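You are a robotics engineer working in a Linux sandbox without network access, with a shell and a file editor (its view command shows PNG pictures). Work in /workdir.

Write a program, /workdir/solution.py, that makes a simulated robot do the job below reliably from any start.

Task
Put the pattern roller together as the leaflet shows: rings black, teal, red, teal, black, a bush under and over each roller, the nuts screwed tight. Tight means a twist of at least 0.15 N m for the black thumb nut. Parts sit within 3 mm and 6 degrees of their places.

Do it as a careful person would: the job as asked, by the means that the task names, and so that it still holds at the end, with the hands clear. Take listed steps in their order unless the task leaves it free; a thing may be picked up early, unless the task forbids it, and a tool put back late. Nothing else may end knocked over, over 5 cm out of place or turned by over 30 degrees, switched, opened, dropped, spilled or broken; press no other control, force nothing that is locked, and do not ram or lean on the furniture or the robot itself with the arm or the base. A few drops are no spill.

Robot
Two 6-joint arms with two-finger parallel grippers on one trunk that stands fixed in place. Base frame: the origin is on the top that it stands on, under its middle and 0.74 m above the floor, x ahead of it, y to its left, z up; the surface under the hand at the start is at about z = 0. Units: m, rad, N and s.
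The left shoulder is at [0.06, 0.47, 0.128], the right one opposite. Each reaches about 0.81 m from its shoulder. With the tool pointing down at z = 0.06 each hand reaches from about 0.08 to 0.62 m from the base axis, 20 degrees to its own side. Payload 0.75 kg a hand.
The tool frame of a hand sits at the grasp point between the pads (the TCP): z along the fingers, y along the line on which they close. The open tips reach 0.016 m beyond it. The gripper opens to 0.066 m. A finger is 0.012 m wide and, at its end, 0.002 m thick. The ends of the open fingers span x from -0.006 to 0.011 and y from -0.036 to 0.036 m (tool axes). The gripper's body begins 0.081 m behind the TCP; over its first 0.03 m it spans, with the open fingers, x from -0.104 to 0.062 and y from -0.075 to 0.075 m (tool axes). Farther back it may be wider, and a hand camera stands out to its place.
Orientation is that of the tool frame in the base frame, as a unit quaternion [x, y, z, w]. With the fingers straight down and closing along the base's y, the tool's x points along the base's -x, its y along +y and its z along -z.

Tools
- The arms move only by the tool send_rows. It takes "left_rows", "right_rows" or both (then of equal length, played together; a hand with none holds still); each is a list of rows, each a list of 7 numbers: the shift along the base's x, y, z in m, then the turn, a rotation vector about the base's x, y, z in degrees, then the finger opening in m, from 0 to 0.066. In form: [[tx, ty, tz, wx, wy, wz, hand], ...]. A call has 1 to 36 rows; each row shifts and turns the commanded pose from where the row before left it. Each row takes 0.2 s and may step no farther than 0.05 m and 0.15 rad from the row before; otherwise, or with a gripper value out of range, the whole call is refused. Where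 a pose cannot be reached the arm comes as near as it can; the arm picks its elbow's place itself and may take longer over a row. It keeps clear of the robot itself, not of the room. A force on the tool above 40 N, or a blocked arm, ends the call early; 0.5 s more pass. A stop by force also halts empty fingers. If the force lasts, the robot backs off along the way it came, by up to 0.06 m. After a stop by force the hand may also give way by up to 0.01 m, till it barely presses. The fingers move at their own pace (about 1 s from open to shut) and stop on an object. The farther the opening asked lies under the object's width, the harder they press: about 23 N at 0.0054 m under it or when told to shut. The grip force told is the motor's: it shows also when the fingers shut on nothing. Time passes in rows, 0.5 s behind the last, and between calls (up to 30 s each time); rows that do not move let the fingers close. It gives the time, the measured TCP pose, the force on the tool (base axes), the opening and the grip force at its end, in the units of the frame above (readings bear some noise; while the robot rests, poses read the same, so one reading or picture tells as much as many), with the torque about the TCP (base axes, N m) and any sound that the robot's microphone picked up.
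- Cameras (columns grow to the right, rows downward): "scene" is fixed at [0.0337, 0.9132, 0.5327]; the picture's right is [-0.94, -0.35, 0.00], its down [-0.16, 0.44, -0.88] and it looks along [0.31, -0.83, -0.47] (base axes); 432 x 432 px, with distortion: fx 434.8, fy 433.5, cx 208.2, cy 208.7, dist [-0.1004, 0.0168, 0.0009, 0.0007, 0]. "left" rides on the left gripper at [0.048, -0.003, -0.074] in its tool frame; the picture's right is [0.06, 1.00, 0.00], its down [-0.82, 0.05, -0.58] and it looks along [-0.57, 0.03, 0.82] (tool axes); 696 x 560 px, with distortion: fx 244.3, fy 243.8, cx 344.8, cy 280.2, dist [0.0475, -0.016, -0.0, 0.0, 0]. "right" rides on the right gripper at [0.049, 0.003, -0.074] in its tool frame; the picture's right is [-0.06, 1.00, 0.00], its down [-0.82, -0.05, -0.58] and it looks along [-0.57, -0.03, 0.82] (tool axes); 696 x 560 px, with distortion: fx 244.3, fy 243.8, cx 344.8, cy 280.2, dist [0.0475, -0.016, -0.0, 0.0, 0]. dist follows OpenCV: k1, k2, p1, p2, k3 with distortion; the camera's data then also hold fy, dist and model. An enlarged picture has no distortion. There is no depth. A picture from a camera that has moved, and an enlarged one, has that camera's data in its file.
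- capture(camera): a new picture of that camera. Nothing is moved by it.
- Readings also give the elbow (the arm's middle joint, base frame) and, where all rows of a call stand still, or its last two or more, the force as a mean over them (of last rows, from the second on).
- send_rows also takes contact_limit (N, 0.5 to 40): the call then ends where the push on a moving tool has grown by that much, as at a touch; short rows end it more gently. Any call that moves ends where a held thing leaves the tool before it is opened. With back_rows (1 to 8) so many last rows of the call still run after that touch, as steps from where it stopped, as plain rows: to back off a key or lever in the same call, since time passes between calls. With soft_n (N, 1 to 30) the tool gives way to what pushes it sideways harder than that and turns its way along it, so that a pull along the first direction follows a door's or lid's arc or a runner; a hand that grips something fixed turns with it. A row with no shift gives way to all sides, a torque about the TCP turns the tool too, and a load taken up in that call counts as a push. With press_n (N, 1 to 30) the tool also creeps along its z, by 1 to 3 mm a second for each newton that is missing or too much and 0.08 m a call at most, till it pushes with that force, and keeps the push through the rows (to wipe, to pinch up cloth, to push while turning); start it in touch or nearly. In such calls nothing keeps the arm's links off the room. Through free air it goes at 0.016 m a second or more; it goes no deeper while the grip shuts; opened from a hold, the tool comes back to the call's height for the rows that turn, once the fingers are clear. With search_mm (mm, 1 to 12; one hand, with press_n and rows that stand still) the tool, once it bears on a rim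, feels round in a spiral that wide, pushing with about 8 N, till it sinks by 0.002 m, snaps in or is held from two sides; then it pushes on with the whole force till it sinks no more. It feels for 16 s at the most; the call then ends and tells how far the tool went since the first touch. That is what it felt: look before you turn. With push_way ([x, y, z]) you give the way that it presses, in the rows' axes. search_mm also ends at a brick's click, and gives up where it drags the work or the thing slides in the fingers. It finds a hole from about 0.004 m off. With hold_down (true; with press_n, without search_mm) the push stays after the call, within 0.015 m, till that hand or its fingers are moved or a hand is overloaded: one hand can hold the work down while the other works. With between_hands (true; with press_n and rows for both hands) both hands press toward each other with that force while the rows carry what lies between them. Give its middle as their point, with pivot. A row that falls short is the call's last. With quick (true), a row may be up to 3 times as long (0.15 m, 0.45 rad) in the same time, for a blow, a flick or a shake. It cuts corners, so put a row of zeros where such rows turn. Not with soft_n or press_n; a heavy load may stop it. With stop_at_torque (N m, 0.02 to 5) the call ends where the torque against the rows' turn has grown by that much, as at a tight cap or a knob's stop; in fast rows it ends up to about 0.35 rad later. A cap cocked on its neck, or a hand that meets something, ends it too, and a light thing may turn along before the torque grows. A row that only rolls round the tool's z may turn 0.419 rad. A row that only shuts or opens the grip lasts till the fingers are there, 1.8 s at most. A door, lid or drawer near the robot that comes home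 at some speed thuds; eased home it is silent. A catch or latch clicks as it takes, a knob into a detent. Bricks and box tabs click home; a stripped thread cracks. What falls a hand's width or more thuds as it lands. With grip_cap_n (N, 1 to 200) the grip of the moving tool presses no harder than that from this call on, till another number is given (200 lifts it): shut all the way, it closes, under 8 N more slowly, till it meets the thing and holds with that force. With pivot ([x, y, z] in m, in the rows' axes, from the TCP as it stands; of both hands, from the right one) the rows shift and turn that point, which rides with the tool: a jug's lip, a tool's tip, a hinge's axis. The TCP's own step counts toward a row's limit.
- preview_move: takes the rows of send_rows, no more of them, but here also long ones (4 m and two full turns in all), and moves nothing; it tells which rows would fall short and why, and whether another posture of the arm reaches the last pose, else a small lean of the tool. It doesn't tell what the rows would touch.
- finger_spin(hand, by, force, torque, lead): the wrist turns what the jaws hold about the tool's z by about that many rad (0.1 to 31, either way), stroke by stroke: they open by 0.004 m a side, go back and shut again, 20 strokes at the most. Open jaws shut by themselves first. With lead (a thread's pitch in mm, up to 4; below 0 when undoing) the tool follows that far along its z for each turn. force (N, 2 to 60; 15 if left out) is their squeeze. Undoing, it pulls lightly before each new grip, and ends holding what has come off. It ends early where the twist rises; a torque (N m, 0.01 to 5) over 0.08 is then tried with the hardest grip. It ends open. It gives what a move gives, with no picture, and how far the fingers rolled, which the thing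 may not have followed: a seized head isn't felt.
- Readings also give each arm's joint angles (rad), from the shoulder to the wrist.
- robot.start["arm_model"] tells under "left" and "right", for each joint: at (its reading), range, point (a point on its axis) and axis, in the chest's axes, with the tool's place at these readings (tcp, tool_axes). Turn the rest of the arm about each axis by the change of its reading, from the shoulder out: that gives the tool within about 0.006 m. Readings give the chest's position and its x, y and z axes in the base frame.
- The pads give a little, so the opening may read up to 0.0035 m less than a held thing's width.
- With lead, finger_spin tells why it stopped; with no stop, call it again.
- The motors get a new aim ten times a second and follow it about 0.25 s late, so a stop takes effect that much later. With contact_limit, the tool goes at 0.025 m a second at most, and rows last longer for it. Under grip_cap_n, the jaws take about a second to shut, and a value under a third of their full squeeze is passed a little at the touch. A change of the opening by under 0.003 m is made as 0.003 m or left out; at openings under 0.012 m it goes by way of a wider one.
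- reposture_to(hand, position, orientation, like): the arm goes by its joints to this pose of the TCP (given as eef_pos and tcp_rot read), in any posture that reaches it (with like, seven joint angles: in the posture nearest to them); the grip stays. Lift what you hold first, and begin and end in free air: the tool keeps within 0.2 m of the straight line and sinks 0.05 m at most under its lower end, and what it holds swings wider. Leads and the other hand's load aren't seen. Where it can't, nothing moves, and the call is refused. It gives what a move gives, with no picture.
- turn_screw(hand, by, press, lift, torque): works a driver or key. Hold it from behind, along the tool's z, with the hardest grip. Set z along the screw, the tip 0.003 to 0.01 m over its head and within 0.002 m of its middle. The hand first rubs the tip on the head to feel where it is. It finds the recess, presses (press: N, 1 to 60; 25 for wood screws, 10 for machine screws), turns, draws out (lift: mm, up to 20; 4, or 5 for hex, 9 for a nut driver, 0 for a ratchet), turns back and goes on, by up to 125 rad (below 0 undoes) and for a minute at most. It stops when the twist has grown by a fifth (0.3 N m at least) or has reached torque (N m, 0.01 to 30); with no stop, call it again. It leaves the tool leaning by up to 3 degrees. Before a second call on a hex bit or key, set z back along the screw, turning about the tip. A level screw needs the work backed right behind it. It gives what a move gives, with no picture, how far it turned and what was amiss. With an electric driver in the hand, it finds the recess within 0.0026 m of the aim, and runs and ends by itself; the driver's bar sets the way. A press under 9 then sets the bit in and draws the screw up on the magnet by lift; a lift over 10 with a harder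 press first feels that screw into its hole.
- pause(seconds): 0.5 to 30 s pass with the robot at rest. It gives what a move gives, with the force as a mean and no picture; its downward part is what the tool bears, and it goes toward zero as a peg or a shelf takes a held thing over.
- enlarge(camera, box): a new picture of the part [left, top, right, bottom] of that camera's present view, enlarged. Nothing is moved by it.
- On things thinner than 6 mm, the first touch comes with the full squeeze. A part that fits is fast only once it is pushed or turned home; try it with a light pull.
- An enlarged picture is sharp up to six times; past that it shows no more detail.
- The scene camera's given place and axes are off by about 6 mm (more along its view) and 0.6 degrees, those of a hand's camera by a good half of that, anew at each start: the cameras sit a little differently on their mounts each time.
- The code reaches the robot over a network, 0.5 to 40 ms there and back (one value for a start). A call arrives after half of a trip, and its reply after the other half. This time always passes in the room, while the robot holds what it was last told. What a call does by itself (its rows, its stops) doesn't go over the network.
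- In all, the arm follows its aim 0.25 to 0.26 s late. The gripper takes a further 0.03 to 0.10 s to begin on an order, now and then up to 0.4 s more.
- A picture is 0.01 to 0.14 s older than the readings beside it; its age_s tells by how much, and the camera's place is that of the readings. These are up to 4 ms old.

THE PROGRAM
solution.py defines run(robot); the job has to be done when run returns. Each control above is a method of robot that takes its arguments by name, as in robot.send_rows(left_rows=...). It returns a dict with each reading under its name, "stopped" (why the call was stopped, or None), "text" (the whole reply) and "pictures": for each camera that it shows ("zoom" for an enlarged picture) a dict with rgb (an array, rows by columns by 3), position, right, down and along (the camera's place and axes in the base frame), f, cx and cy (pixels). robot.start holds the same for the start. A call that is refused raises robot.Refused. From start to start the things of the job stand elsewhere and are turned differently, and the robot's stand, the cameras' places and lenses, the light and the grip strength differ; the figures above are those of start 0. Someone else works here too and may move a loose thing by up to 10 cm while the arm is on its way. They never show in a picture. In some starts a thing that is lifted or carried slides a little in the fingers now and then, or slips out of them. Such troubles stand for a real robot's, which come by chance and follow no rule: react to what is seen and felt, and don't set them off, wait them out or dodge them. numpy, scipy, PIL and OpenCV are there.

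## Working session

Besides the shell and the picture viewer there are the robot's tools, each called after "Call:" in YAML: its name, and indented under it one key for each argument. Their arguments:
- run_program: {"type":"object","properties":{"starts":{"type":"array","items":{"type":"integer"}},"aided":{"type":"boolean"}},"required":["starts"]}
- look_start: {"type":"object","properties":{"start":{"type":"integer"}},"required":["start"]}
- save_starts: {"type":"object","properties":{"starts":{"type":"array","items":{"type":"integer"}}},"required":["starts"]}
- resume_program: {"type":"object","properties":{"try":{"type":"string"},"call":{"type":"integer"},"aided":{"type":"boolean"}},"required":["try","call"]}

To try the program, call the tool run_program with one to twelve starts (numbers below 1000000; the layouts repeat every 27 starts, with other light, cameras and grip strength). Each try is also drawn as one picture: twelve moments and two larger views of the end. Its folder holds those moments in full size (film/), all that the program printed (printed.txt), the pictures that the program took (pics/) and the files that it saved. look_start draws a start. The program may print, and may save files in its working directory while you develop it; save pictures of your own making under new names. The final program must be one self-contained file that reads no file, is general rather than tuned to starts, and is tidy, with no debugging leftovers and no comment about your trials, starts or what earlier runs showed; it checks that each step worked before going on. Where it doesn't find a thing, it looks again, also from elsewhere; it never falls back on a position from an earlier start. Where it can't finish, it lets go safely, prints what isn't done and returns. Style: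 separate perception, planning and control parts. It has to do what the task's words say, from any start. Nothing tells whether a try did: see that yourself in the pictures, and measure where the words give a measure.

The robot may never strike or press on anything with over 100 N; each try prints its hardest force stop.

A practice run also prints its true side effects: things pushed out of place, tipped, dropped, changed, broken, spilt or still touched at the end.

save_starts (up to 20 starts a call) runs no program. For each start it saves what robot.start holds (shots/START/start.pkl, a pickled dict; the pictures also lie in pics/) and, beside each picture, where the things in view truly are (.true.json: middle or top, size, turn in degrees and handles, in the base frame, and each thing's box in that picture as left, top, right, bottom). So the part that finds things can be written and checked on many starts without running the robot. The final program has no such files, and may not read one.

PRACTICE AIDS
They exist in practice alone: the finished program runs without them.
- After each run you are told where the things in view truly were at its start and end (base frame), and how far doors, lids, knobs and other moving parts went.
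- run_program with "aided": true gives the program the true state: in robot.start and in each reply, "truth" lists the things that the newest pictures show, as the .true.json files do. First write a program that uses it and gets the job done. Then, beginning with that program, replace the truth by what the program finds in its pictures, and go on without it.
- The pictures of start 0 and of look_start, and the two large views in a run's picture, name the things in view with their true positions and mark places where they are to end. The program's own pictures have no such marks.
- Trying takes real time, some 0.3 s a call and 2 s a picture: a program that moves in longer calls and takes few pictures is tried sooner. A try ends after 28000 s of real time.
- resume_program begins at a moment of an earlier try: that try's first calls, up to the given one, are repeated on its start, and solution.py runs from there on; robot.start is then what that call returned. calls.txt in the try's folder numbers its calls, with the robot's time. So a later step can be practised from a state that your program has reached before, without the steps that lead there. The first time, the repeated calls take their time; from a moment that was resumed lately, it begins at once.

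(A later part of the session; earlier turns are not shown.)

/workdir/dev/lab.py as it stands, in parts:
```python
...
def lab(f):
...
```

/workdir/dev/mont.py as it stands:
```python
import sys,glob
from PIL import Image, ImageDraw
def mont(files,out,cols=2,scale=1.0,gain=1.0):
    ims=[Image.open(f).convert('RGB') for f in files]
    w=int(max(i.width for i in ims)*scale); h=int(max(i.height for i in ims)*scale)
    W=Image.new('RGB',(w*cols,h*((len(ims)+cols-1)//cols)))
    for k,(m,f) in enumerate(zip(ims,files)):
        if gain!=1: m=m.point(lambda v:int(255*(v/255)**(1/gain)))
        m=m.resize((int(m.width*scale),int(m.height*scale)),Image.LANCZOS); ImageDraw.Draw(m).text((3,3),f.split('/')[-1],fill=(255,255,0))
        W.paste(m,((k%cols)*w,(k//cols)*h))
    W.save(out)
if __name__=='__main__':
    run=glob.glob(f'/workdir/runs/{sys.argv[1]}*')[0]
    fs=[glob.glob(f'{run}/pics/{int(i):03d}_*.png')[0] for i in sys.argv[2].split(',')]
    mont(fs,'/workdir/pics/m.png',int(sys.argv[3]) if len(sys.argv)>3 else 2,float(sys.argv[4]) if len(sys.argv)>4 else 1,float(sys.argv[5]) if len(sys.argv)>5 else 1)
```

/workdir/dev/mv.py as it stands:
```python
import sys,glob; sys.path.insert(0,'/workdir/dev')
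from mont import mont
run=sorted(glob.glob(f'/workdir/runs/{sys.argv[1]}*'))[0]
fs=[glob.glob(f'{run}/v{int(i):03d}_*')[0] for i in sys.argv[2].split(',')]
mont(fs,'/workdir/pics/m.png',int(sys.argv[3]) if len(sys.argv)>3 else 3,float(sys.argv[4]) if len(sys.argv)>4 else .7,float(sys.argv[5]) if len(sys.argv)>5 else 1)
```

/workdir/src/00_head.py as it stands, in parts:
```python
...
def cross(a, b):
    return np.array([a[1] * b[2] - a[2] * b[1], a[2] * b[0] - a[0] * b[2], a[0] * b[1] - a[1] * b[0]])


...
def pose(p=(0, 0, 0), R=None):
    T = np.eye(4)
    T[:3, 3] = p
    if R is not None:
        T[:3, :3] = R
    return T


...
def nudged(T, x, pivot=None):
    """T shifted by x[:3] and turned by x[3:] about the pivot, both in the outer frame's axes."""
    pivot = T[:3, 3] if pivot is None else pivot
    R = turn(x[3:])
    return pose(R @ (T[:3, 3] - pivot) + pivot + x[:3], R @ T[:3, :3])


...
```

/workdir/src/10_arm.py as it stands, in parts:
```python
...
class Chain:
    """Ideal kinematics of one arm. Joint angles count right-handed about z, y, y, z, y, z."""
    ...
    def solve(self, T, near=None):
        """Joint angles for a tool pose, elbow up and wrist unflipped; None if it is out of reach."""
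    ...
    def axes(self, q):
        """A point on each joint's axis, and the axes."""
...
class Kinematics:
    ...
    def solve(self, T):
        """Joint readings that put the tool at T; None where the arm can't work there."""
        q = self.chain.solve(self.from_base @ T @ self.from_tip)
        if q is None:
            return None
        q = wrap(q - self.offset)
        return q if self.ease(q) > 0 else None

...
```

```bash
cd /workdir; cat runs/013_start2/out.txt | cut -c1-210 | head -150
```

```text
left mount [-0.1  3.2 -7.6 -0.6 -0.5 -1.9] bench 0.7080558267847211 247 [320.9  57.4  -7.3]
True
True [ 3.8  6.9 -0.5 -1.  -6.3  0.1]
True [ 6.  -1.4  0.7  8.   7.   0.6]
True [  5.6   2.    0.6 -11.9  -0.5  -5.8]
True [-0.1  0.4 -0.2  2.4  3.9  1.5]
True [ 2.6 -1.   0.4 -2.3  4.7  0.4]
True [-0.1  0.2 -0.   1.2 -0.8  1.1]
[ -68.8    6.9    5.6  -32.5  -40.5 -109.6   32.2   53.4    1.3   -9.8   -7.7  -38.7    1.3   -0.3    0.2    0.2   -3.1   -0.7]
  part 0.85 390 [106.1 244.2  19.3] axis [ 0.1  0.  57.3]
  truth [106. 243.  19.]
   settle [0.4 2.2 2. ] [ 11.2  -6.4   2.8 -14.9   0.8  20.5]
   settle [-0.2  0.7 -0. ] [  1.   -5.4   8.8   0.9 -10.3  -4.6]
down t 31.0 p [-0.4 -1.9 -1.7] F [0.4, 0.5, 5.8] M [-0.03, 0.05, -0.06] w 42.0 grip 0.1 lagz -4.1 
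shut t 32.1 p [-0.9 -3.6 -1.8] F [0.2, 0.2, 4.9] M [-0.08, 0.02, -0.04] w 20.4 grip 32.9 lagz -4.0 
lifted t 33.9 p [-7.4 -2.5 47.8] F [-0.1, -0.6, -6.2] M [0.0, -0.14, 0.08] w 20.4 grip 32.7 lagz 10.3 
  held 0.34 403 [ 2.1  0.2 13.5] axis [ -0.7   0.  -57.3]
== bush plain 0
  held 0.26 414 [ 2.5  0.2 12.1] axis [ -0.3  -0.  -57.3]
  cage 0.63 419 [0.7 1.2 1.3] [-0.1 -0.2  0. ]
   settle [ 1.1 -2.4 -3.2] [-1.7  8.7 -3.   1.3 -7.  -5.8]
   settle [0.2 0.7 0.7] [ 0.4 -2.9  2.3  1.5 -0.9  4.6]
   settle [-0.1  0.4  0.2] [-1.  -3.9  5.6  2.9 -4.3 -2.8]
over t 42.2 p [-0.2  0.4  0.2] F [10.1, -11.9, 3.3] M [0.02, 0.18, -0.15] w 20.4 grip 32.9 lagz 8.7 
 dz4 t 43.1 p [-0.6 -0.8 -0.5] F [4.4, -6.1, 2.4] M [0.06, -0.01, -0.06] w 20.4 grip 33.0 lagz 5.2 
 dz8 t 44.0 p [-0.8 -0.7 -4.2] F [7.5, -10.3, 3.4] M [0.01, 0.15, -0.1] w 20.4 grip 33.3 lagz 4.9 
 dz12 t 45.0 p [-1.1 -0.3 -7.8] F [7.1, -8.8, 2.8] M [0.09, 0.12, -0.12] w 20.4 grip 33.0 lagz 4.5 
 dz16 t 45.9 p [ -1.2  -0.2 -12.1] F [8.1, -8.9, 3.3] M [0.03, 0.14, -0.09] w 20.4 grip 33.2 lagz 4.8 
 dz20 t 46.8 p [ -1.6  -0.1 -17.2] F [7.7, -9.4, 3.5] M [0.06, 0.16, -0.07] w 20.4 grip 32.7 lagz 5.9 
 dz24 t 47.8 p [ -1.3  -0.4 -19.2] F [7.1, -7.5, 4.1] M [0.06, 0.1, -0.11] w 20.4 grip 33.1 lagz 4.0 
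 dz28 t 48.7 p [ -1.2  -0.1 -23.6] F [6.5, -9.4, 3.4] M [0.04, 0.12, 0.14] w 20.4 grip 32.6 lagz 4.3 
 dz32 t 49.6 p [ -1.4   0.2 -27.6] F [5.5, -8.3, 1.9] M [0.01, 0.12, 0.13] w 20.4 grip 32.8 lagz 4.3 
  held 0.39 407 [ 2.3  0.2 13. ] axis [ -0.6   0.  -57.3]
up t 51.5 p [-4.4  1.8  8.5] F [-5.4, 5.6, -5.8] M [-0.04, -0.12, 0.1] w 20.4 grip 33.4 lagz 6.4 
== bush plain 1
  held 0.33 409 [ 2.5  0.2 12.2] axis [ -0.3   0.  -57.3]
  cage 0.63 405 [0.  1.7 1.1] [-0.1 -0.4 -0. ]
   settle [-1.1 -1.9  0.5] [-5.7  2.3 -5.5  3.1  1.6 -3.5]
   settle [ 1.2 -0.7  1.5] [ 2.9  2.  -8.2 -3.6  2.3  0.8]
   settle [-0.1  1.8 -1.3] [ 3.3 -5.9 13.7 -2.6 -7.4  2.9]
   settle [ 0.4 -0.4  0.7] [ 0.1  3.1 -7.   0.1  4.7 -1.7]
   settle [-1.9 -0.4 -2.6] [-2.3  1.9  6.  -3.3 -1.6 -2.6]
   settle [-0.1  0.1  0.6] [-1.3  0.4 -2.8  3.   3.4  0.9]
over t 60.8 p [-0.1  0.1  0.6] F [2.3, -4.9, -1.1] M [0.03, 0.09, 0.11] w 20.4 grip 32.4 lagz 7.3 
 dz4 t 61.7 p [ 0.6 -0.9 -3. ] F [7.3, -11.7, 4.2] M [0.02, 0.13, 0.05] w 20.4 grip 33.0 lagz 6.3 
 dz8 t 62.6 p [ 0.1 -0.  -7.8] F [8.8, -12.7, 3.1] M [0.05, 0.12, 0.04] w 20.4 grip 32.7 lagz 7.0 
 dz12 t 63.6 p [  0.6  -0.4 -10. ] F [7.3, -10.8, 3.6] M [0.03, 0.14, 0.06] w 20.4 grip 33.6 lagz 5.3 
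 dz16 t 64.5 p [  0.9  -0.6 -13. ] F [6.3, -9.4, 3.8] M [0.0, 0.15, 0.08] w 20.4 grip 32.6 lagz 4.3 
 dz20 t 65.4 p [  0.7  -0.2 -17.7] F [6.3, -10.3, 2.9] M [0.06, 0.13, 0.01] w 20.4 grip 33.4 lagz 5.0 
 dz24 t 66.4 p [  0.9  -0.5 -20.1] F [6.2, -8.4, 4.0] M [0.09, 0.08, 0.0] w 20.4 grip 32.9 lagz 3.4 
 dz28 t 67.3 p [  0.6  -0.3 -25.7] F [5.8, -8.7, 1.5] M [0.08, 0.14, -0.02] w 20.4 grip 33.1 lagz 5.0 
 dz32 t 68.2 p [  0.7  -0.2 -28.2] F [5.4, -6.7, 2.7] M [0.1, 0.11, -0.07] w 20.4 grip 33.0 lagz 3.5 
  held 0.37 408 [ 2.1  0.2 13.3] axis [ -0.7  -0.  -57.3]
up t 70.1 p [-2.8  1.6 10.5] F [-6.7, 8.0, -5.4] M [-0.12, -0.03, 0.03] w 20.4 grip 32.9 lagz 4.4 
== bush plain 2.5
  held 0.29 410 [ 2.5  0.2 12.3] axis [ -0.3   0.  -57.3]
  cage 0.64 413 [-0.2  1.6  1.1] [-0.1 -0.4 -0. ]
   settle [-0.  -1.5  2.8] [ -2.9   2.2 -12.8   1.8   7.2  -2.6]
   settle [-1.7 -0.4 -4.2] [ -2.   -0.2  14.3  -3.1 -10.8  -4.6]
   settle [1.3 0.2 1.2] [ 2.3  0.8 -5.3  0.5  2.2  2.4]
   settle [ 0.6 -0.7 -2.3] [ 1.9  4.8  0.1 -4.2 -3.3  1.5]
   settle [ 0.2  0.6 -0.8] [-0.2  1.7  0.2  2.7  1.8  1.8]
   settle [-0.4 -0.9  1.5] [-2.   0.4 -5.7  0.3  3.1 -1.9]
over t 79.4 p [-0.4 -0.9  1.5] F [7.7, -13.3, 4.2] M [0.01, 0.11, 0.09] w 20.4 grip 32.3 lagz 6.6 
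 dz4 t 80.3 p [-0.1 -0.1 -4.6] F [8.7, -13.0, 2.7] M [0.05, 0.14, 0.14] w 20.4 grip 32.9 lagz 7.2 
 dz8 t 81.3 p [-0.1  0.4 -6.3] F [6.6, -8.8, 3.5] M [0.06, 0.09, 0.11] w 20.4 grip 33.1 lagz 5.0 
 dz12 t 82.2 p [-0.1  0.5 -6.4] F [6.4, -11.0, 7.3] M [0.06, 0.09, 0.07] w 20.4 grip 33.1 lagz 1.1 
 dz16 t 83.1 p [-0.1  0.6 -6.3] F [5.2, -10.0, 8.6] M [0.03, 0.09, 0.07] w 20.4 grip 32.9 lagz -2.9 
 dz20 t 84.1 p [-0.2  0.7 -6.4] F [4.3, -7.6, 11.4] M [0.01, 0.07, 0.05] w 20.4 grip 33.3 lagz -6.8 
 dz24 t 85.0 p [ 0.1 -0.  -7.7] F [1.0, -3.6, 4.1] M [0.03, 0.03, 0.1] w 20.4 grip 32.8 lagz -9.4 
 dz28 t 85.9 p [ -0.5   1.  -16.5] F [0.9, -3.5, 3.7] M [0.02, 0.05, 0.09] w 20.4 grip 33.4 lagz -4.7 
 dz32 t 86.9 p [  0.6   0.1 -17.9] F [5.2, -9.5, 11.9] M [0.02, 0.05, 0.06] w 20.4 grip 33.0 lagz -7.2 
  held 0.47 409 [ 2.5  0.2 12.2] axis [ -0.4  -0.  -57.3]
up t 88.5 p [-1.9  2.  13.8] F [-9.4, 11.2, -5.0] M [-0.06, -0.11, 0.05] w 20.4 grip 33.0 lagz 1.2 
== bush search 0
  held 0.29 409 [ 2.5  0.2 12.2] axis [ -0.4  -0.  -57.3]
  cage 0.62 417 [0.1 1.4 1.3] [-0.2 -0.3 -0. ]
   settle [0.7 1.1 1.9] [ 4.2 -6.3  3.7 -3.4 -2.8  2.1]
   settle [-0.5 -1.5 -2.2] [-5.2  5.9 -2.1  5.4 -1.  -5. ]
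   settle [ 0.2 -0.2 -1.3] [-0.5  6.4 -5.5  1.1  5.5  3.8]
over t 93.2 p [ 0.2 -0.3 -1.3] F [8.1, -11.0, 4.0] M [0.05, 0.14, -0.07] w 20.4 grip 33.1 lagz 7.7 
 search t 106.7 p [ -2.3   1.  -73. ] F [0.7, 0.6, 2.2] M [0.03, 0.0, -0.07] w 20.4 grip 33.1 lagz 76.9 
time_s: 106.7 left_eef_pos: [0.3344, 0.0997, 0.1172] left_tcp_rot: [0.061, 0.998, 0.014, 0.012] left_wrist_force: [0.7, 0.6, 2.2] left_mean force: [3.47, -3.53, 2.98] left_torque: [0.03, 0.0, -0.07] left_width:
 search t 126.8 p [   2.4   -0.2 -102.3] F [2.7, -6.5, 7.1] M [-0.14, 0.04, -0.02] w 20.4 grip 33.0 lagz 29.5 

  held 0.33 406 [ 2.1  0.2 13.3] axis [ -2.3  -0.1 -57.2]
up t 130.1 p [ 2.6  4.8 -1.8] F [-1.2, 1.5, -4.8] M [-0.12, -0.02, -0.03] w 20.4 grip 33.2 lagz 16.5 
== bush search 1.2
  held 0.39 410 [ 2.4  0.2 12.2] axis [ -1.8  -0.  -57.3]
  cage 0.62 406 [0.3 1.5 1.7] [-0.1 -0.1 -0. ]
   settle [ 7.1  6.4 -6.7] [11.9 10.2  6.7 18.4 -0.8  3.9]
   settle [-0.6  0.  -0.2] [-1.4  0.4  0.1  1.   1.9 -5.4]
   settle [-0.1 -0.2  0.3] [-0.4 -1.3  0.9  0.1 -1.8 -0.5]
over t 134.8 p [-0.1 -0.2  0.3] F [10.4, -11.8, 3.2] M [0.05, 0.14, -0.13] w 20.4 grip 33.2 lagz 13.7 
 search t 148.3 p [ -2.1  -0.4 -71.2] F [-0.2, -1.2, 2.7] M [0.08, 0.01, -0.02] w 20.4 grip 33.0 lagz 81.1 

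 search t 168.6 p [  -0.    -0.2 -103.2] F [-4.9, 2.4, 10.5] M [-0.36, 0.25, 0.06] w 20.4 grip 33.3 lagz 32.3 

  held 0.38 409 [ 2.4  0.2 12.3] axis [ -2.3  -0.  -57.2]
up t 171.8 p [ 5.8  8.2 -3.3] F [-3.6, 5.3, -5.3] M [-0.15, 0.02, -0.08] w 20.4 grip 32.4 lagz 18.0 
== bush search 3
  held 0.40 408 [ 2.4  0.2 12.1] axis [ -2.2   0.  -57.3]
  cage 0.61 402 [0.9 1.6 2. ] [-0.1  0.1 -0. ]
   settle [ 6.8  7.7 -6.9] [20.2  6.6 12.7  3.1 -2.3  7.4]
   settle [-1.5 -1.3 -2.1] [-3.4  5.6 -1.6 -1.9  2.2 -1.5]
   settle [-0.6 -1.8  0.8] [ -4.1   5.  -10.3   1.5   6.2  -1.6]
   settle [-0.5 -1.6  0.4] [-4.8  4.9 -8.9  4.3  5.4 -4.4]
   settle [ 0.  -0.5 -0.4] [ 2.4 -0.8  2.4 -6.6 -4.7  4. ]
   settle [0.8 1.6 0.5] [ 2.1 -1.5  0.5  2.9  3.   4.3]
over t 181.1 p [0.8 1.6 0.5] F [9.0, -11.7, 2.9] M [0.16, 0.02, -0.11] w 20.4 grip 33.5 lagz 17.4 
 search t 193.4 p [ -1.3  -2.2 -73.9] F [-0.3, 0.1, 2.4] M [0.04, 0.13, -0.09] w 20.4 grip 33.3 lagz 87.6 

 search t 212.5 p [   0.9   -3.6 -103.3] F [3.5, -7.5, 7.9] M [0.24, 0.1, -0.09] w 20.4 grip 33.4 lagz 29.5 

  held 0.32 408 [ 2.2  0.2 13.3] axis [ -3.6  -0.1 -57.2]
up t 215.8 p [ 2.   4.4 -2.2] F [-0.5, -0.4, -4.5] M [-0.16, 0.0, 0.11] w 20.4 grip 32.8 lagz 16.9 
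  held 0.39 412 [ 2.6  0.2 12.1] axis [ -3.1  -0.  -57.2]
  cage 0.64 406 [-0.2  1.6  1.2] [-0.2 -0.4 -0. ]
   settle [-1.9 -1.8 -0.1] [ -2.3   2.9  -4.3  -6.8   3.3 -10.3]
   settle [0.4 0.6 0.2] [  0.2  -8.3  12.4   3.  -12.8  -2.4]
   settle [ 0.2 -1.   3. ] [-0.1 -0.6 -9.  -1.6  4.5  2.4]
   settle [ 0.5 -1.5 -0.6] [-0.4  7.6 -9.7 -1.   4.2  1.8]
   settle [-0.9 -0.2 -0.3] [-3.6 -4.8  8.5  3.9 -7.6 -8. ]
   settle [-0.7  1.1  1.5] [ 1.2 -4.5  2.  -2.3  3.   1.4]
deep t 227.1 p [ -0.6  -0.8 -36.1] F [2.6, -1.3, 4.2] M [0.05, 0.13, -0.1] w 20.4 grip 33.2 lagz 2.6 
.066
right_finger_force: 0.0
right_joint angles: [0.333, -0.511, 0.0, 1.857, 0.019, 1.791, 0.34]
right_elbow: [-0.03, -0.5012, 0.4189]
left joints allow a turn about the tool's z of: [3.84, -2.094]
chest position: [-0.0001, -0.0, 0.128]
chest axes: [[1.0, 0.0, 0.0], [0.0, 1.0, 0.0], [0.0, 0.0, 1.0]]
{'name': 'white bush', 'centre': [0.33, 0.094, 0.046], 'size': [0.022, 0.022, 0.009], 'yaw': 9.0, 'tilt': 0, 'foot_top_z': [0.041, 0.05], 'w': array([0. , 0.1, 0. ])}
  part 0.67 366 [-104.1  147.2   26.7] axis [-0.4  0.  57.3]
  truth [-103.  146.   23.]
   settle [ 0.5 -0.1  0.8] [ -0.5  -1.8  -0.8   3.3   0.  -13. ]
down t 239.8 p [-2.   0.2  0.5] F [0.5, -0.4, 3.6] M [0.1, -0.01, 0.05] w 65.5 grip 0.0 lagz -0.0 
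shut t 241.2 p [-1.8  0.3  0.4] F [2.1, -2.0, 6.0] M [0.0, 0.07, 0.08] w 51.1 grip 32.5 lagz 0.1 
lifted t 242.9 p [-3.9  8.5 50.5] F [0.4, 0.4, -5.4] M [-0.18, 0.03, -0.06] w 51.1 grip 32.6 lagz 9.7 
  held 0.36 381 [ 0.5  0.1 13.6] axis [  1.3  -0.8 -57.3]
== teal plain 0
  held 0.52 386 [-0.6  0.2 15.5] axis [  4.2  -0.2 -57.1]
  cage 0.65 328 [1.1 0.3 0.3] [0.1 0.1 0. ]
   settle [-3.2 -3.   1. ] [-9.1 -3.5  2.2 -0.4 -5.1 -9.8]
   settle [ 1.2  0.5 -2.3] [ 2.7  5.8 -1.3 -0.2  0.9  4. ]
   settle [ 0.3 -0.  -0.5] [ 1.3  4.  -4.6 -1.8  4.3 -1.7]
over t 251.2 p [ 0.4 -0.  -0.5] F [8.0, -12.1, 3.7] M [0.17, 0.02, 0.13] w 51.1 grip 33.1 lagz 13.1 
 dz4 t 252.1 p [-0.1 -0.  -4. ] F [9.6, -14.2, 3.1] M [0.16, -0.05, 0.11] w 51.1 grip 32.9 lagz 13.1 
 dz8 t 253.0 p [ 0.  -0.3 -8.6] F [9.2, -12.8, 3.1] M [0.16, 0.01, 0.16] w 51.1 grip 32.7 lagz 13.7 
 dz12 t 253.9 p [  0.4  -0.3 -13.3] F [9.2, -13.6, 3.1] M [0.14, 0.0, 0.11] w 51.1 grip 32.6 lagz 14.4 
```

View /workdir/runs/013_start2/film.png

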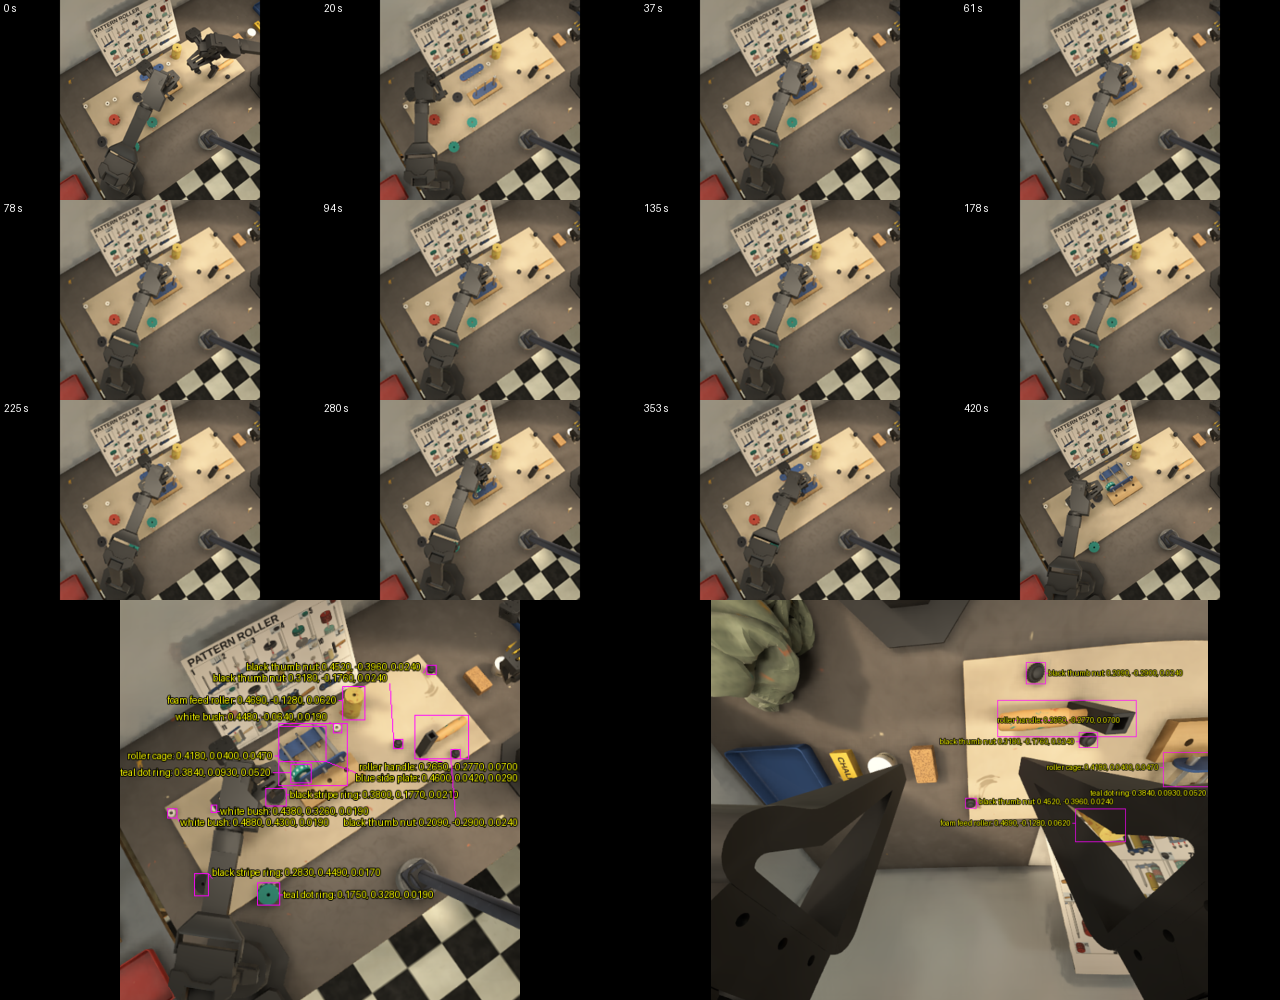

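```bash
cd /workdir; tail -n +151 runs/013_start2/out.txt | grep -v settle | cut -c1-150; ls runs/013_start2/ | tr '\n' ' '; python3 - <<'E'
import pickle
L=pickle.load(open('/workdir/runs/013_start2/log.pkl','rb'))
n=0
for l in L:
    if l[0]=='send_rows' and 'search_mm' in l[1]:
        n+=1
        if n<3 or n==5: print({k:v for k,v in l[2].items() if not k.startswith(('left_','right_','chest','text','truth'))})
E
```

```text
 dz16 t 254.9 p [  0.2  -0.1 -18.3] F [8.8, -13.2, 2.1] M [0.14, -0.01, 0.1] w 51.1 grip 32.7 lagz 15.4 
 dz20 t 255.8 p [  0.3   0.4 -18.7] F [8.3, -11.5, 4.6] M [0.18, 0.01, 0.13] w 51.1 grip 33.2 lagz 11.8 
 dz24 t 256.8 p [  0.4   0.5 -18.3] F [6.6, -9.4, 6.7] M [0.21, 0.08, 0.15] w 51.1 grip 32.3 lagz 7.5 
 dz28 t 257.7 p [  0.3   0.7 -18.5] F [6.0, -8.1, 10.1] M [0.18, 0.09, 0.08] w 51.1 grip 32.9 lagz 3.7 
 dz32 t 258.6 p [  0.1   0.9 -18.6] F [4.8, -6.0, 11.3] M [0.2, 0.14, 0.11] w 51.1 grip 32.8 lagz -0.1 
  held 0.55 393 [-0.9  0.2 15.8] axis [  5.1  -0.3 -57.1]
up t 260.2 p [1.1 4.2 6.2] F [-9.7, 11.4, -5.5] M [-0.15, 0.0, -0.14] w 51.1 grip 32.4 lagz 8.6 
== teal plain 1
  held 0.54 392 [-0.8  0.2 15.7] axis [  4.8  -0.2 -57.1]
  cage 0.63 320 [0.8 0.3 0.5] [0.1 0.1 0. ]
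over t 263.4 p [-0.3  0.2  0.9] F [8.5, -9.9, 2.6] M [0.08, -0.07, 0.08] w 51.1 grip 32.5 lagz 14.7 
 dz4 t 264.3 p [-0.9 -0.3 -3.5] F [11.2, -13.8, 2.5] M [0.04, 0.13, 0.02] w 51.1 grip 32.2 lagz 14.2 
 dz8 t 265.3 p [-0.7 -0.6 -5.2] F [9.2, -10.8, 4.1] M [0.05, 0.15, 0.02] w 51.1 grip 32.5 lagz 11.9 
 dz12 t 266.2 p [-0.4 -0.7 -8.7] F [9.1, -12.2, 3.4] M [0.04, 0.13, 0.08] w 51.1 grip 32.8 lagz 11.4 
 dz16 t 267.1 p [ -0.7  -0.8 -13.7] F [10.2, -12.6, 3.7] M [0.07, 0.12, 0.12] w 51.1 grip 32.7 lagz 12.4 
 dz20 t 268.1 p [ -0.9  -0.5 -17.1] F [5.2, -6.1, 1.3] M [-0.05, 0.08, 0.1] w 51.1 grip 32.4 lagz 11.8 
 dz24 t 269.0 p [ -0.8  -0.7 -18.2] F [8.9, -10.9, 7.0] M [0.09, 0.13, 0.1] w 51.1 grip 32.8 lagz 9.0 
 dz28 t 269.9 p [ -0.9  -0.5 -18.2] F [8.5, -10.4, 7.3] M [0.03, 0.1, 0.12] w 51.1 grip 33.0 lagz 5.0 
 dz32 t 270.9 p [ -1.   -0.4 -18.1] F [4.1, -5.2, 8.6] M [0.1, 0.18, 0.09] w 51.1 grip 32.1 lagz 1.0 
  held 0.55 393 [-0.8  0.2 15.8] axis [  5.1  -0.3 -57.1]
up t 272.5 p [-0.2  3.8  6.8] F [-9.8, 11.6, -6.0] M [-0.15, -0.01, -0.13] w 51.1 grip 32.2 lagz 8.0 
== teal plain 2.5
  held 0.53 392 [-0.8  0.2 15.7] axis [  4.9  -0.2 -57.1]
  cage 0.64 320 [0.9 0.4 0.3] [ 0.1  0.1 -0. ]
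over t 280.2 p [ 0.1 -0.3  1.2] F [9.0, -11.1, 2.6] M [0.13, 0.01, 0.16] w 51.1 grip 32.7 lagz 12.5 
 dz4 t 281.2 p [ 0.7 -0.3 -3.7] F [9.1, -12.3, 3.5] M [0.02, 0.11, 0.14] w 51.1 grip 32.9 lagz 12.3 
 dz8 t 282.1 p [ 0.6  0.1 -8.7] F [8.4, -12.8, 3.1] M [0.04, 0.1, 0.09] w 51.1 grip 32.3 lagz 13.2 
 dz12 t 283.0 p [  0.7   0.2 -13.1] F [10.4, -12.9, 2.4] M [0.05, 0.14, 0.14] w 51.1 grip 32.6 lagz 13.6 
 dz16 t 284.0 p [  0.6   0.3 -16.6] F [9.6, -13.9, 3.3] M [0.08, 0.08, 0.11] w 51.1 grip 32.9 lagz 13.2 
 dz20 t 284.9 p [  0.7   0.2 -18.2] F [9.1, -12.8, 4.3] M [0.09, 0.1, 0.14] w 51.1 grip 32.8 lagz 10.8 
 dz24 t 285.8 p [  0.7   0.2 -18.2] F [6.5, -9.8, 7.0] M [0.09, 0.14, 0.1] w 51.1 grip 32.6 lagz 6.8 
 dz28 t 286.8 p [  0.7  -0.1 -18.7] F [6.1, -8.9, 8.1] M [0.06, 0.03, 0.1] w 51.1 grip 32.6 lagz 3.4 
 dz32 t 287.7 p [  0.2  -0.5 -23. ] F [1.3, -3.9, 3.3] M [0.02, 0.16, 0.12] w 51.1 grip 32.5 lagz 3.7 
  held 0.54 392 [-0.9  0.2 15.9] axis [  5.2  -0.2 -57.1]
up t 289.3 p [-0.3  4.   9.2] F [-9.2, 11.9, -6.0] M [-0.15, 0.04, -0.13] w 51.1 grip 32.4 lagz 5.6 
== teal search 0
  held 0.53 393 [-0.8  0.2 15.7] axis [  4.8  -0.  -57.1]
  cage 0.64 321 [0.8 0.4 0.4] [0.2 0.1 0. ]
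over t 298.6 p [-1.  -0.8  1.6] F [10.3, -12.2, 3.7] M [0.14, -0.01, 0.12] w 51.1 grip 32.9 lagz 12.4 
 search t 323.9 p [ -0.7   1.9 -72.1] F [0.9, -2.6, 4.5] M [0.06, 0.06, 0.12] w 51.1 grip 32.7 lagz 80.8 
time_s: 323.9 left_eef_pos: [0.3344, 0.0996, 0.1246] left_tcp_rot: [0.066, 0.997, 0.004, -0.036] left_wrist_force: [0.9, -2.6, 4.5] left_mean force: [
 search t 331.4 p [   0.1    1.9 -103.5] F [1.4, -3.4, 0.5] M [0.06, 0.13, 0.02] w 52.1 grip 33.5 lagz 0.0 stopped in row 2 (left hand): it sank and b

  held 0.44 405 [ 0.8  0.2 13.2] axis [  0.9  -0.7 -57.3]
up t 334.6 p [ 1.2  3.  12.4] F [-9.6, 13.2, -9.5] M [0.06, 0.0, -0.07] w 53.3 grip 33.2 lagz 2.5 
== teal search 1.2
  held 0.50 403 [ 1.2  0.2 12.4] axis [  0.4   0.  -57.3]
  cage 0.27 321 [0.7 0.4 0.3] [-0.   0.1 -0. ]
over t 339.3 p [-0.1 -0.1  1. ] F [11.2, -13.6, 0.4] M [0.24, 0.11, -0.1] w 53.3 grip 33.1 lagz 10.8 
 search t 352.8 p [ -1.1   1.7 -72.7] F [3.3, -3.6, 1.9] M [-0.16, 0.02, -0.12] w 53.0 grip 33.2 lagz 79.7 

 search t 366.5 p [-10.8   0.3 -78.5] F [5.8, -7.4, 7.0] M [-0.68, -0.08, 0.21] w 53.0 grip 33.1 lagz 6.0 

  held 0.58 399 [ 1.4  0.2 12.4] axis [ -3.8  -0.7 -57.2]
up t 369.3 p [-5.6  2.8  9.5] F [-8.4, 11.5, -5.6] M [-0.05, -0.1, 0.11] w 53.3 grip 33.1 lagz 5.2 
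== teal search 3
  held 0.71 402 [ 1.4  0.2 12.3] axis [ -3.7  -0.3 -57.2]
  cage 0.37 325 [ 0.6 -0.8 -0.7] [ 0.1 -0.1  0. ]
over t 378.6 p [-0.7  0.3  2. ] F [6.8, -6.0, 7.4] M [0.04, 0.12, -0.14] w 53.3 grip 32.7 lagz 2.6 
 search t 390.7 p [-8.8 -2.5  1.8] F [3.9, -5.4, 10.5] M [0.04, -0.08, 0.09] w 53.3 grip 33.6 lagz -3.2 

 search t 402.0 p [-21.3  -5.1   1.8] F [4.5, -8.7, 9.7] M [0.03, -0.09, 0.11] w 53.3 grip 33.2 lagz 0.0 

  held 0.70 403 [ 1.4  0.2 12.2] axis [ -3.8  -0.4 -57.2]
up t 403.4 p [-5.2  2.7  5.5] F [-7.8, 10.2, -5.2] M [-0.08, -0.08, 0.08] w 53.3 grip 33.1 lagz 9.3 
  held 0.71 402 [ 1.4  0.2 12.2] axis [ -3.8  -0.4 -57.2]
  cage 0.31 321 [-0.2 -2.  -2. ] [ 0.2 -0.5  0.1]
deep t 414.5 p [11.9  2.6  0.9] F [-2.8, 5.6, -3.5] M [-0.07, -0.12, -0.01] w 53.3 grip 32.6 lagz 0.0 stopped in row 7 (left hand): the force on the t
int angles: [0.333, -0.511, 0.0, 1.857, 0.019, 1.791, 0.34]
right_elbow: [-0.03, -0.5012, 0.4189]
left joints allow a turn about the tool's z of: [3.84, -2.094]
chest position: [-0.0001, -0.0, 0.128]
chest axes: [[1.0, 0.0, 0.0], [0.0, 1.0, 0.0], [0.0, 0.0, 1.0]]
stops so far: 1, the hardest at 40 N
{'name': 'teal dot ring', 'centre': [0.384, 0.093, 0.052], 'size': [0.054, 0.054, 0.017], 'yaw': 62.0, 'tilt': 99, 'foot_top_z': [0.017, 0.086], 'w': 
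calls.txt film film.png log.pkl out.txt pics printed.txt solution.py state.pkl v001_cal.jpg v002_cal.jpg v003_cal.jpg v004_cal.jpg v005_cal.jpg v006_cal.jpg v007_part.jpg v008_held.jpg v009_held.jpg v010_cage.jpg v011_held.jpg v012_held.jpg v013_cage.jpg v014_held.jpg v015_held.jpg v016_cage.jpg v017_held.jpg v018_held.jpg v019_cage.jpg v020_held.jpg v021_held.jpg v022_cage.jpg v023_held.jpg v024_held.jpg v025_cage.jpg v026_held.jpg v027_held.jpg v028_cage.jpg v029_after.jpg v030_part.jpg v031_held.jpg v032_held.jpg v033_cage.jpg v034_held.jpg v035_held.jpg v036_cage.jpg v037_held.jpg v038_held.jpg v039_cage.jpg v040_held.jpg v041_held.jpg v042_cage.jpg v043_held.jpg v044_held.jpg v045_cage.jpg v046_held.jpg v047_held.jpg v048_cage.jpg v049_held.jpg v050_held.jpg v051_cage.jpg v052_after.jpg {'stopped': None, 'time_s': 106.7, "left joints allow a turn about the tool's z of": [3.84, -2.094]}
{'stopped': None, 'time_s': 126.8, "left joints allow a turn about the tool's z of": [3.84, -2.094], 'the left tool went since the first touch': [0.0037, -0.001, 0.0]}
{'stopped': None, 'time_s': 193.4, "left joints allow a turn about the tool's z of": [3.84, -2.094], 'the left tool went since the first touch': [-0.0005, -0.0014, -0.0553]}
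```

```bash
cd /workdir; python3 dev/mv.py 013 7,9,10,30,32,33,41,45,29 3 .8
```

```text
(no output)
```

View /workdir/pics/m.png

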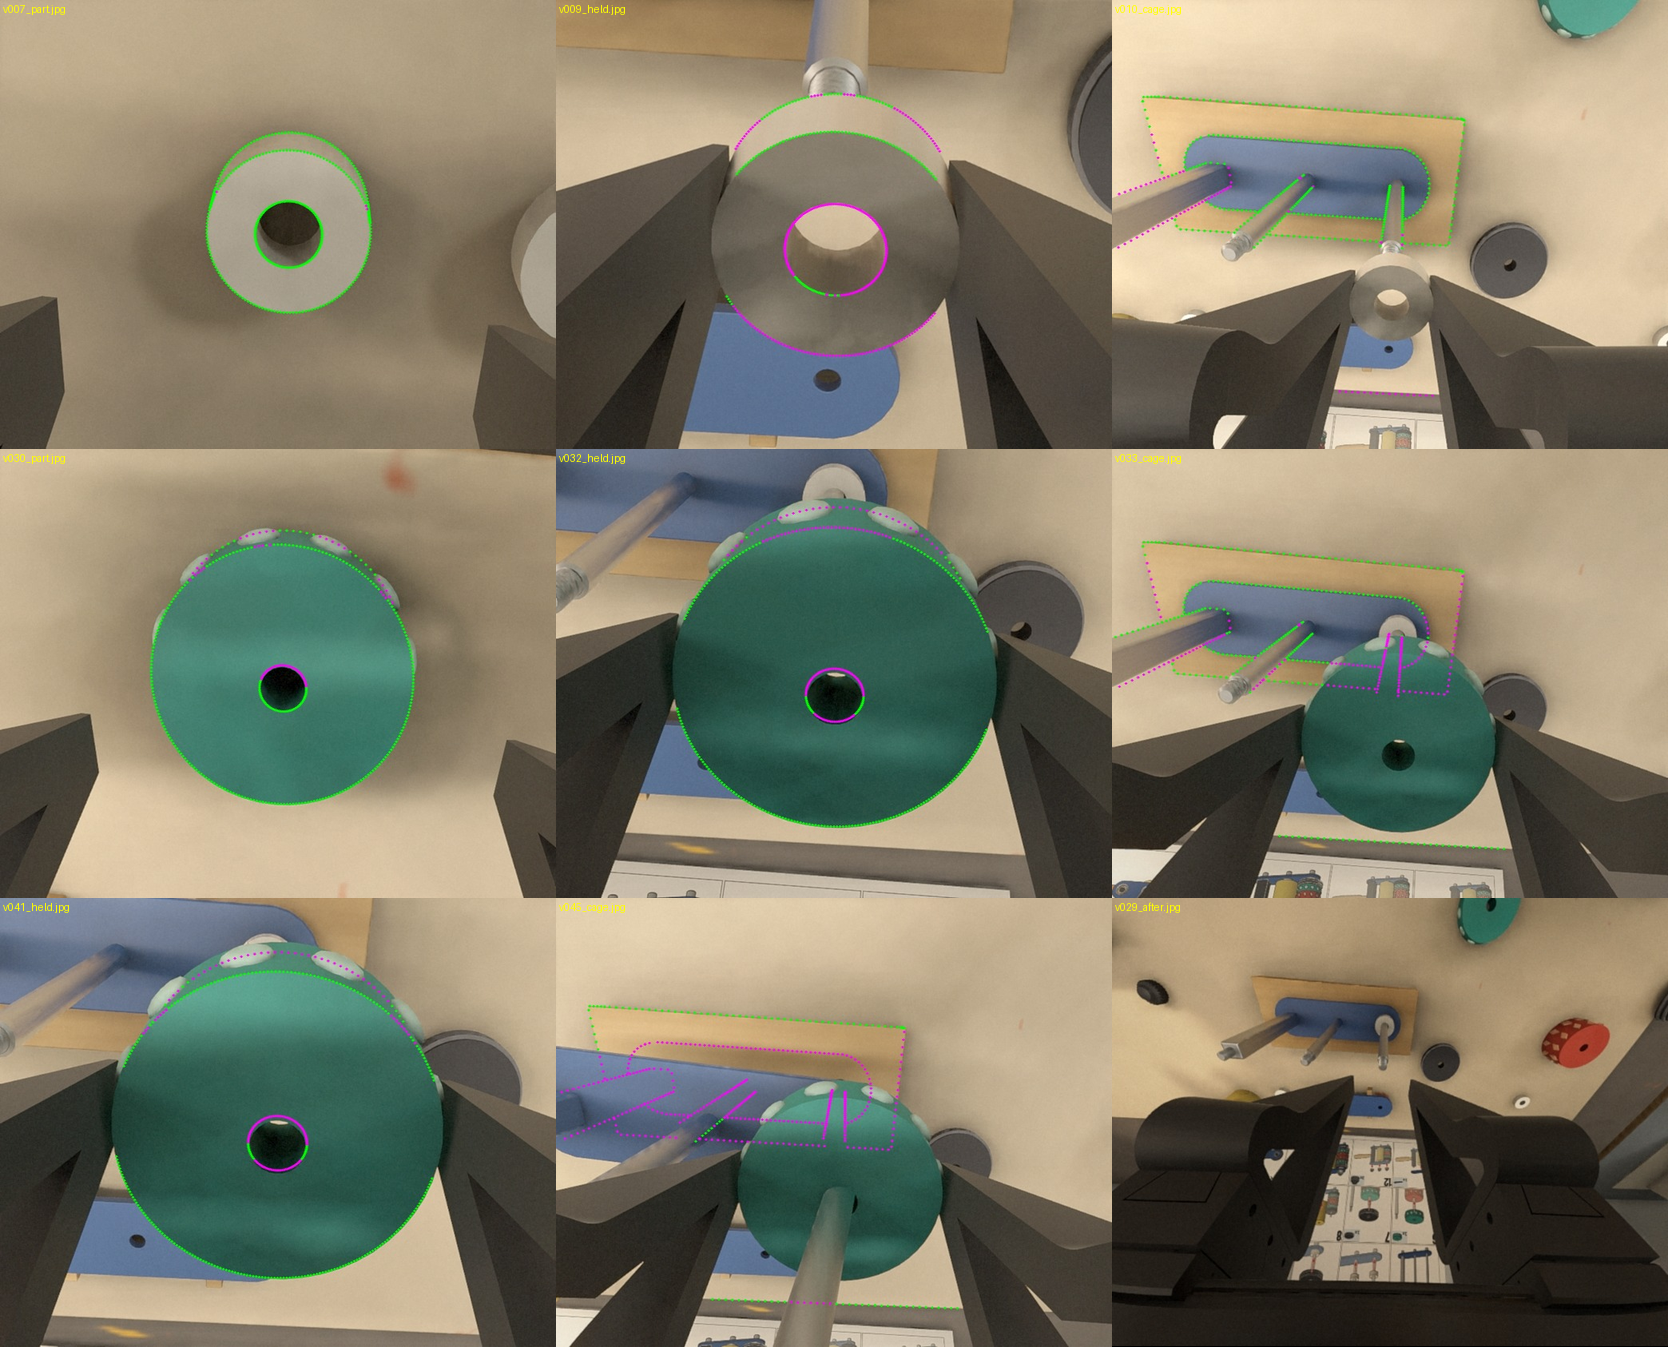

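```bash
cd /workdir
cat > dev/lagfit.py <<'E'
import sys; sys.path.insert(0,'/workdir/dev')
from lab import *
def series(run,side):
    L=pickle.load(open(f'/workdir/runs/{run}/log.pkl','rb')); s=L[0][2]; C=Chain(s['arm_model'][side],np.array(s['chest position']))
    told=lambda r: pose(r[side+'_eef_pos'],Rotation.from_quat(r[side+'_tcp_rot']).as_matrix())
    aim=told(s); out=[]; seg=0; prev=None
    for l in L[1:]:
        if l[0]!='send_rows': continue
        r=l[2]; rows=l[1].get(side+'_rows')
        if rows is None: continue
        read=np.array(r[side+'_joint angles'])[MOVING_JOINTS]*C.signs; way=np.zeros(6); qa=C.solve(aim,read)
        for row in rows:
            aim=nudged(aim,np.r_[row[:3],np.array(row[3:6])*DEG]); qb=C.solve(aim,read)
            if qa is not None and qb is not None: way=np.clip(way+(qb-qa),-.04,.04)
            qa=qb
        if r['stopped'] or any('out of reach' in k for k in r) or 'press_n' in l[1]: seg+=1; aim=told(r); continue
        q=C.solve(told(r),read)
        if q is None or qa is None: continue
        P,A=C.axes(q); p=told(r)[:3,3]; F=np.array(r[side+'_wrist_force']); M=np.array(r[side+'_torque'])
        tau=np.array([A[j]@(np.cross(p-P[j],F)+M) for j in range(6)])
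        ms=[(1,(P[1]+P[2])/2,0.8),(2,(P[2]+P[3])/2,0.75),(5,p-A[5]*0.11,0.8)]
        g=np.array([sum(A[j]@np.cross(x-P[j],[0,0,-9.81*m]) for k,x,m in ms if k>=j) for j in range(6)])
        out.append((seg,q,qa-q,tau,g,way))
    return out
if __name__=='__main__':
  np.set_printoptions(precision=2)
  import matplotlib; matplotlib.use('Agg'); import matplotlib.pyplot as plt
E
cat > /tmp/a.py <<'E'
import sys; sys.path.insert(0,'/workdir/dev')
from lagfit import *
np.set_printoptions(precision=2)
for run,side in(('013_start2','left'),('012_start2','left'),('007_start20','left'),('007_start20','right'),('007_start23','left'),('007_start23','right')):
    S=series(run,side); segs=np.array([s[0] for s in S]); S=[s for s in S if s[0]==0]
    if len(S)<8: print(run,side,'few',np.bincount(segs)); continue
    q,lag,tau,g,way=[np.array([s[i] for s in S]) for i in range(1,6)]; print(run,side,len(S))
    for j in range(6):
        A=np.c_[tau[:,j],np.ones(len(S)),g[:,j]]; x=np.linalg.lstsq(A,lag[:,j]*1e3,rcond=None)[0]
        k=np.abs(way[:,j])>.03; B=np.c_[np.sign(way[k,j]),np.ones(k.sum()),g[k,j],np.sign(way[k,j])*(np.abs(g[k,j])-np.abs(g[k,j]).mean())]; y=np.linalg.lstsq(B,lag[k,j]*1e3,rcond=None)[0]
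        print('  j',j,'tau,1,g',x,'res %.1f'%(A@x-lag[:,j]*1e3).std(),'| sign,1,g,sg',y,'res %.1f'%(B@y-lag[k,j]*1e3).std(),'g %.1f+-%.1f'%(g[:,j].mean(),g[:,j].std()))
E
python3 /tmp/a.py
```

```text
013_start2 left 62
  j 0 tau,1,g [-14.06  -3.5    0.  ] res 4.5 | sign,1,g,sg [ 7.3  -2.71  0.    0.  ] res 4.0 g 0.0+-0.0
  j 1 tau,1,g [-2.94 13.88 -2.94] res 10.5 | sign,1,g,sg [ 11.37 -13.93   2.13   4.98] res 7.2 g 6.4+-0.5
  j 2 tau,1,g [ -1.94 -86.65  22.36] res 8.9 | sign,1,g,sg [  11.   -167.93   47.25    3.35] res 10.6 g 3.4+-0.1
  j 3 tau,1,g [  8.07   6.92 -76.82] res 5.1 | sign,1,g,sg [  7.09   9.29  13.98 -14.41] res 8.3 g -0.0+-0.0
  j 4 tau,1,g [  -0.51   -2.13 -135.65] res 7.4 | sign,1,g,sg [   3.44   -5.18 -199.85 -145.46] res 9.1 g -0.0+-0.0
  j 5 tau,1,g [-35.83  -1.85  -0.  ] res 5.5 | sign,1,g,sg [ 2.71  0.14 -0.   -0.  ] res 6.1 g 0.0+-0.0
012_start2 left 54
  j 0 tau,1,g [-6.78 -1.4   0.  ] res 3.7 | sign,1,g,sg [ 0.25 -1.33  0.    0.  ] res 7.9 g 0.0+-0.0
  j 1 tau,1,g [-0.78 -0.81 -0.9 ] res 10.6 | sign,1,g,sg [ 5.92 -1.52 -2.18  1.83] res 0.0 g 6.5+-0.7
  j 2 tau,1,g [  -2.25  649.94 -192.29] res 7.1 | sign,1,g,sg [  -78.76 -2484.64   755.89  -941.33] res 7.7 g 3.4+-0.0
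  j 3 tau,1,g [  -1.95    1.58 -168.67] res 3.0 | sign,1,g,sg [ 2.72 -2.72 -0.07  0.  ] res 0.0 g 0.0+-0.0
  j 4 tau,1,g [ -0.75   2.57 174.61] res 6.2 | sign,1,g,sg [   9.03  -10.32 -263.28 -471.41] res 0.0 g -0.0+-0.0
  j 5 tau,1,g [-24.     1.87   0.  ] res 3.3 | sign,1,g,sg [ 0.6   0.49 -0.   -0.  ] res 6.4 g 0.0+-0.0
007_start20 left few [ 1  0  1  3 18]
007_start20 right few [ 4 14 11]
007_start23 left few [ 1  0  1  3 18]
007_start23 right few [ 0  3 14 11]
```

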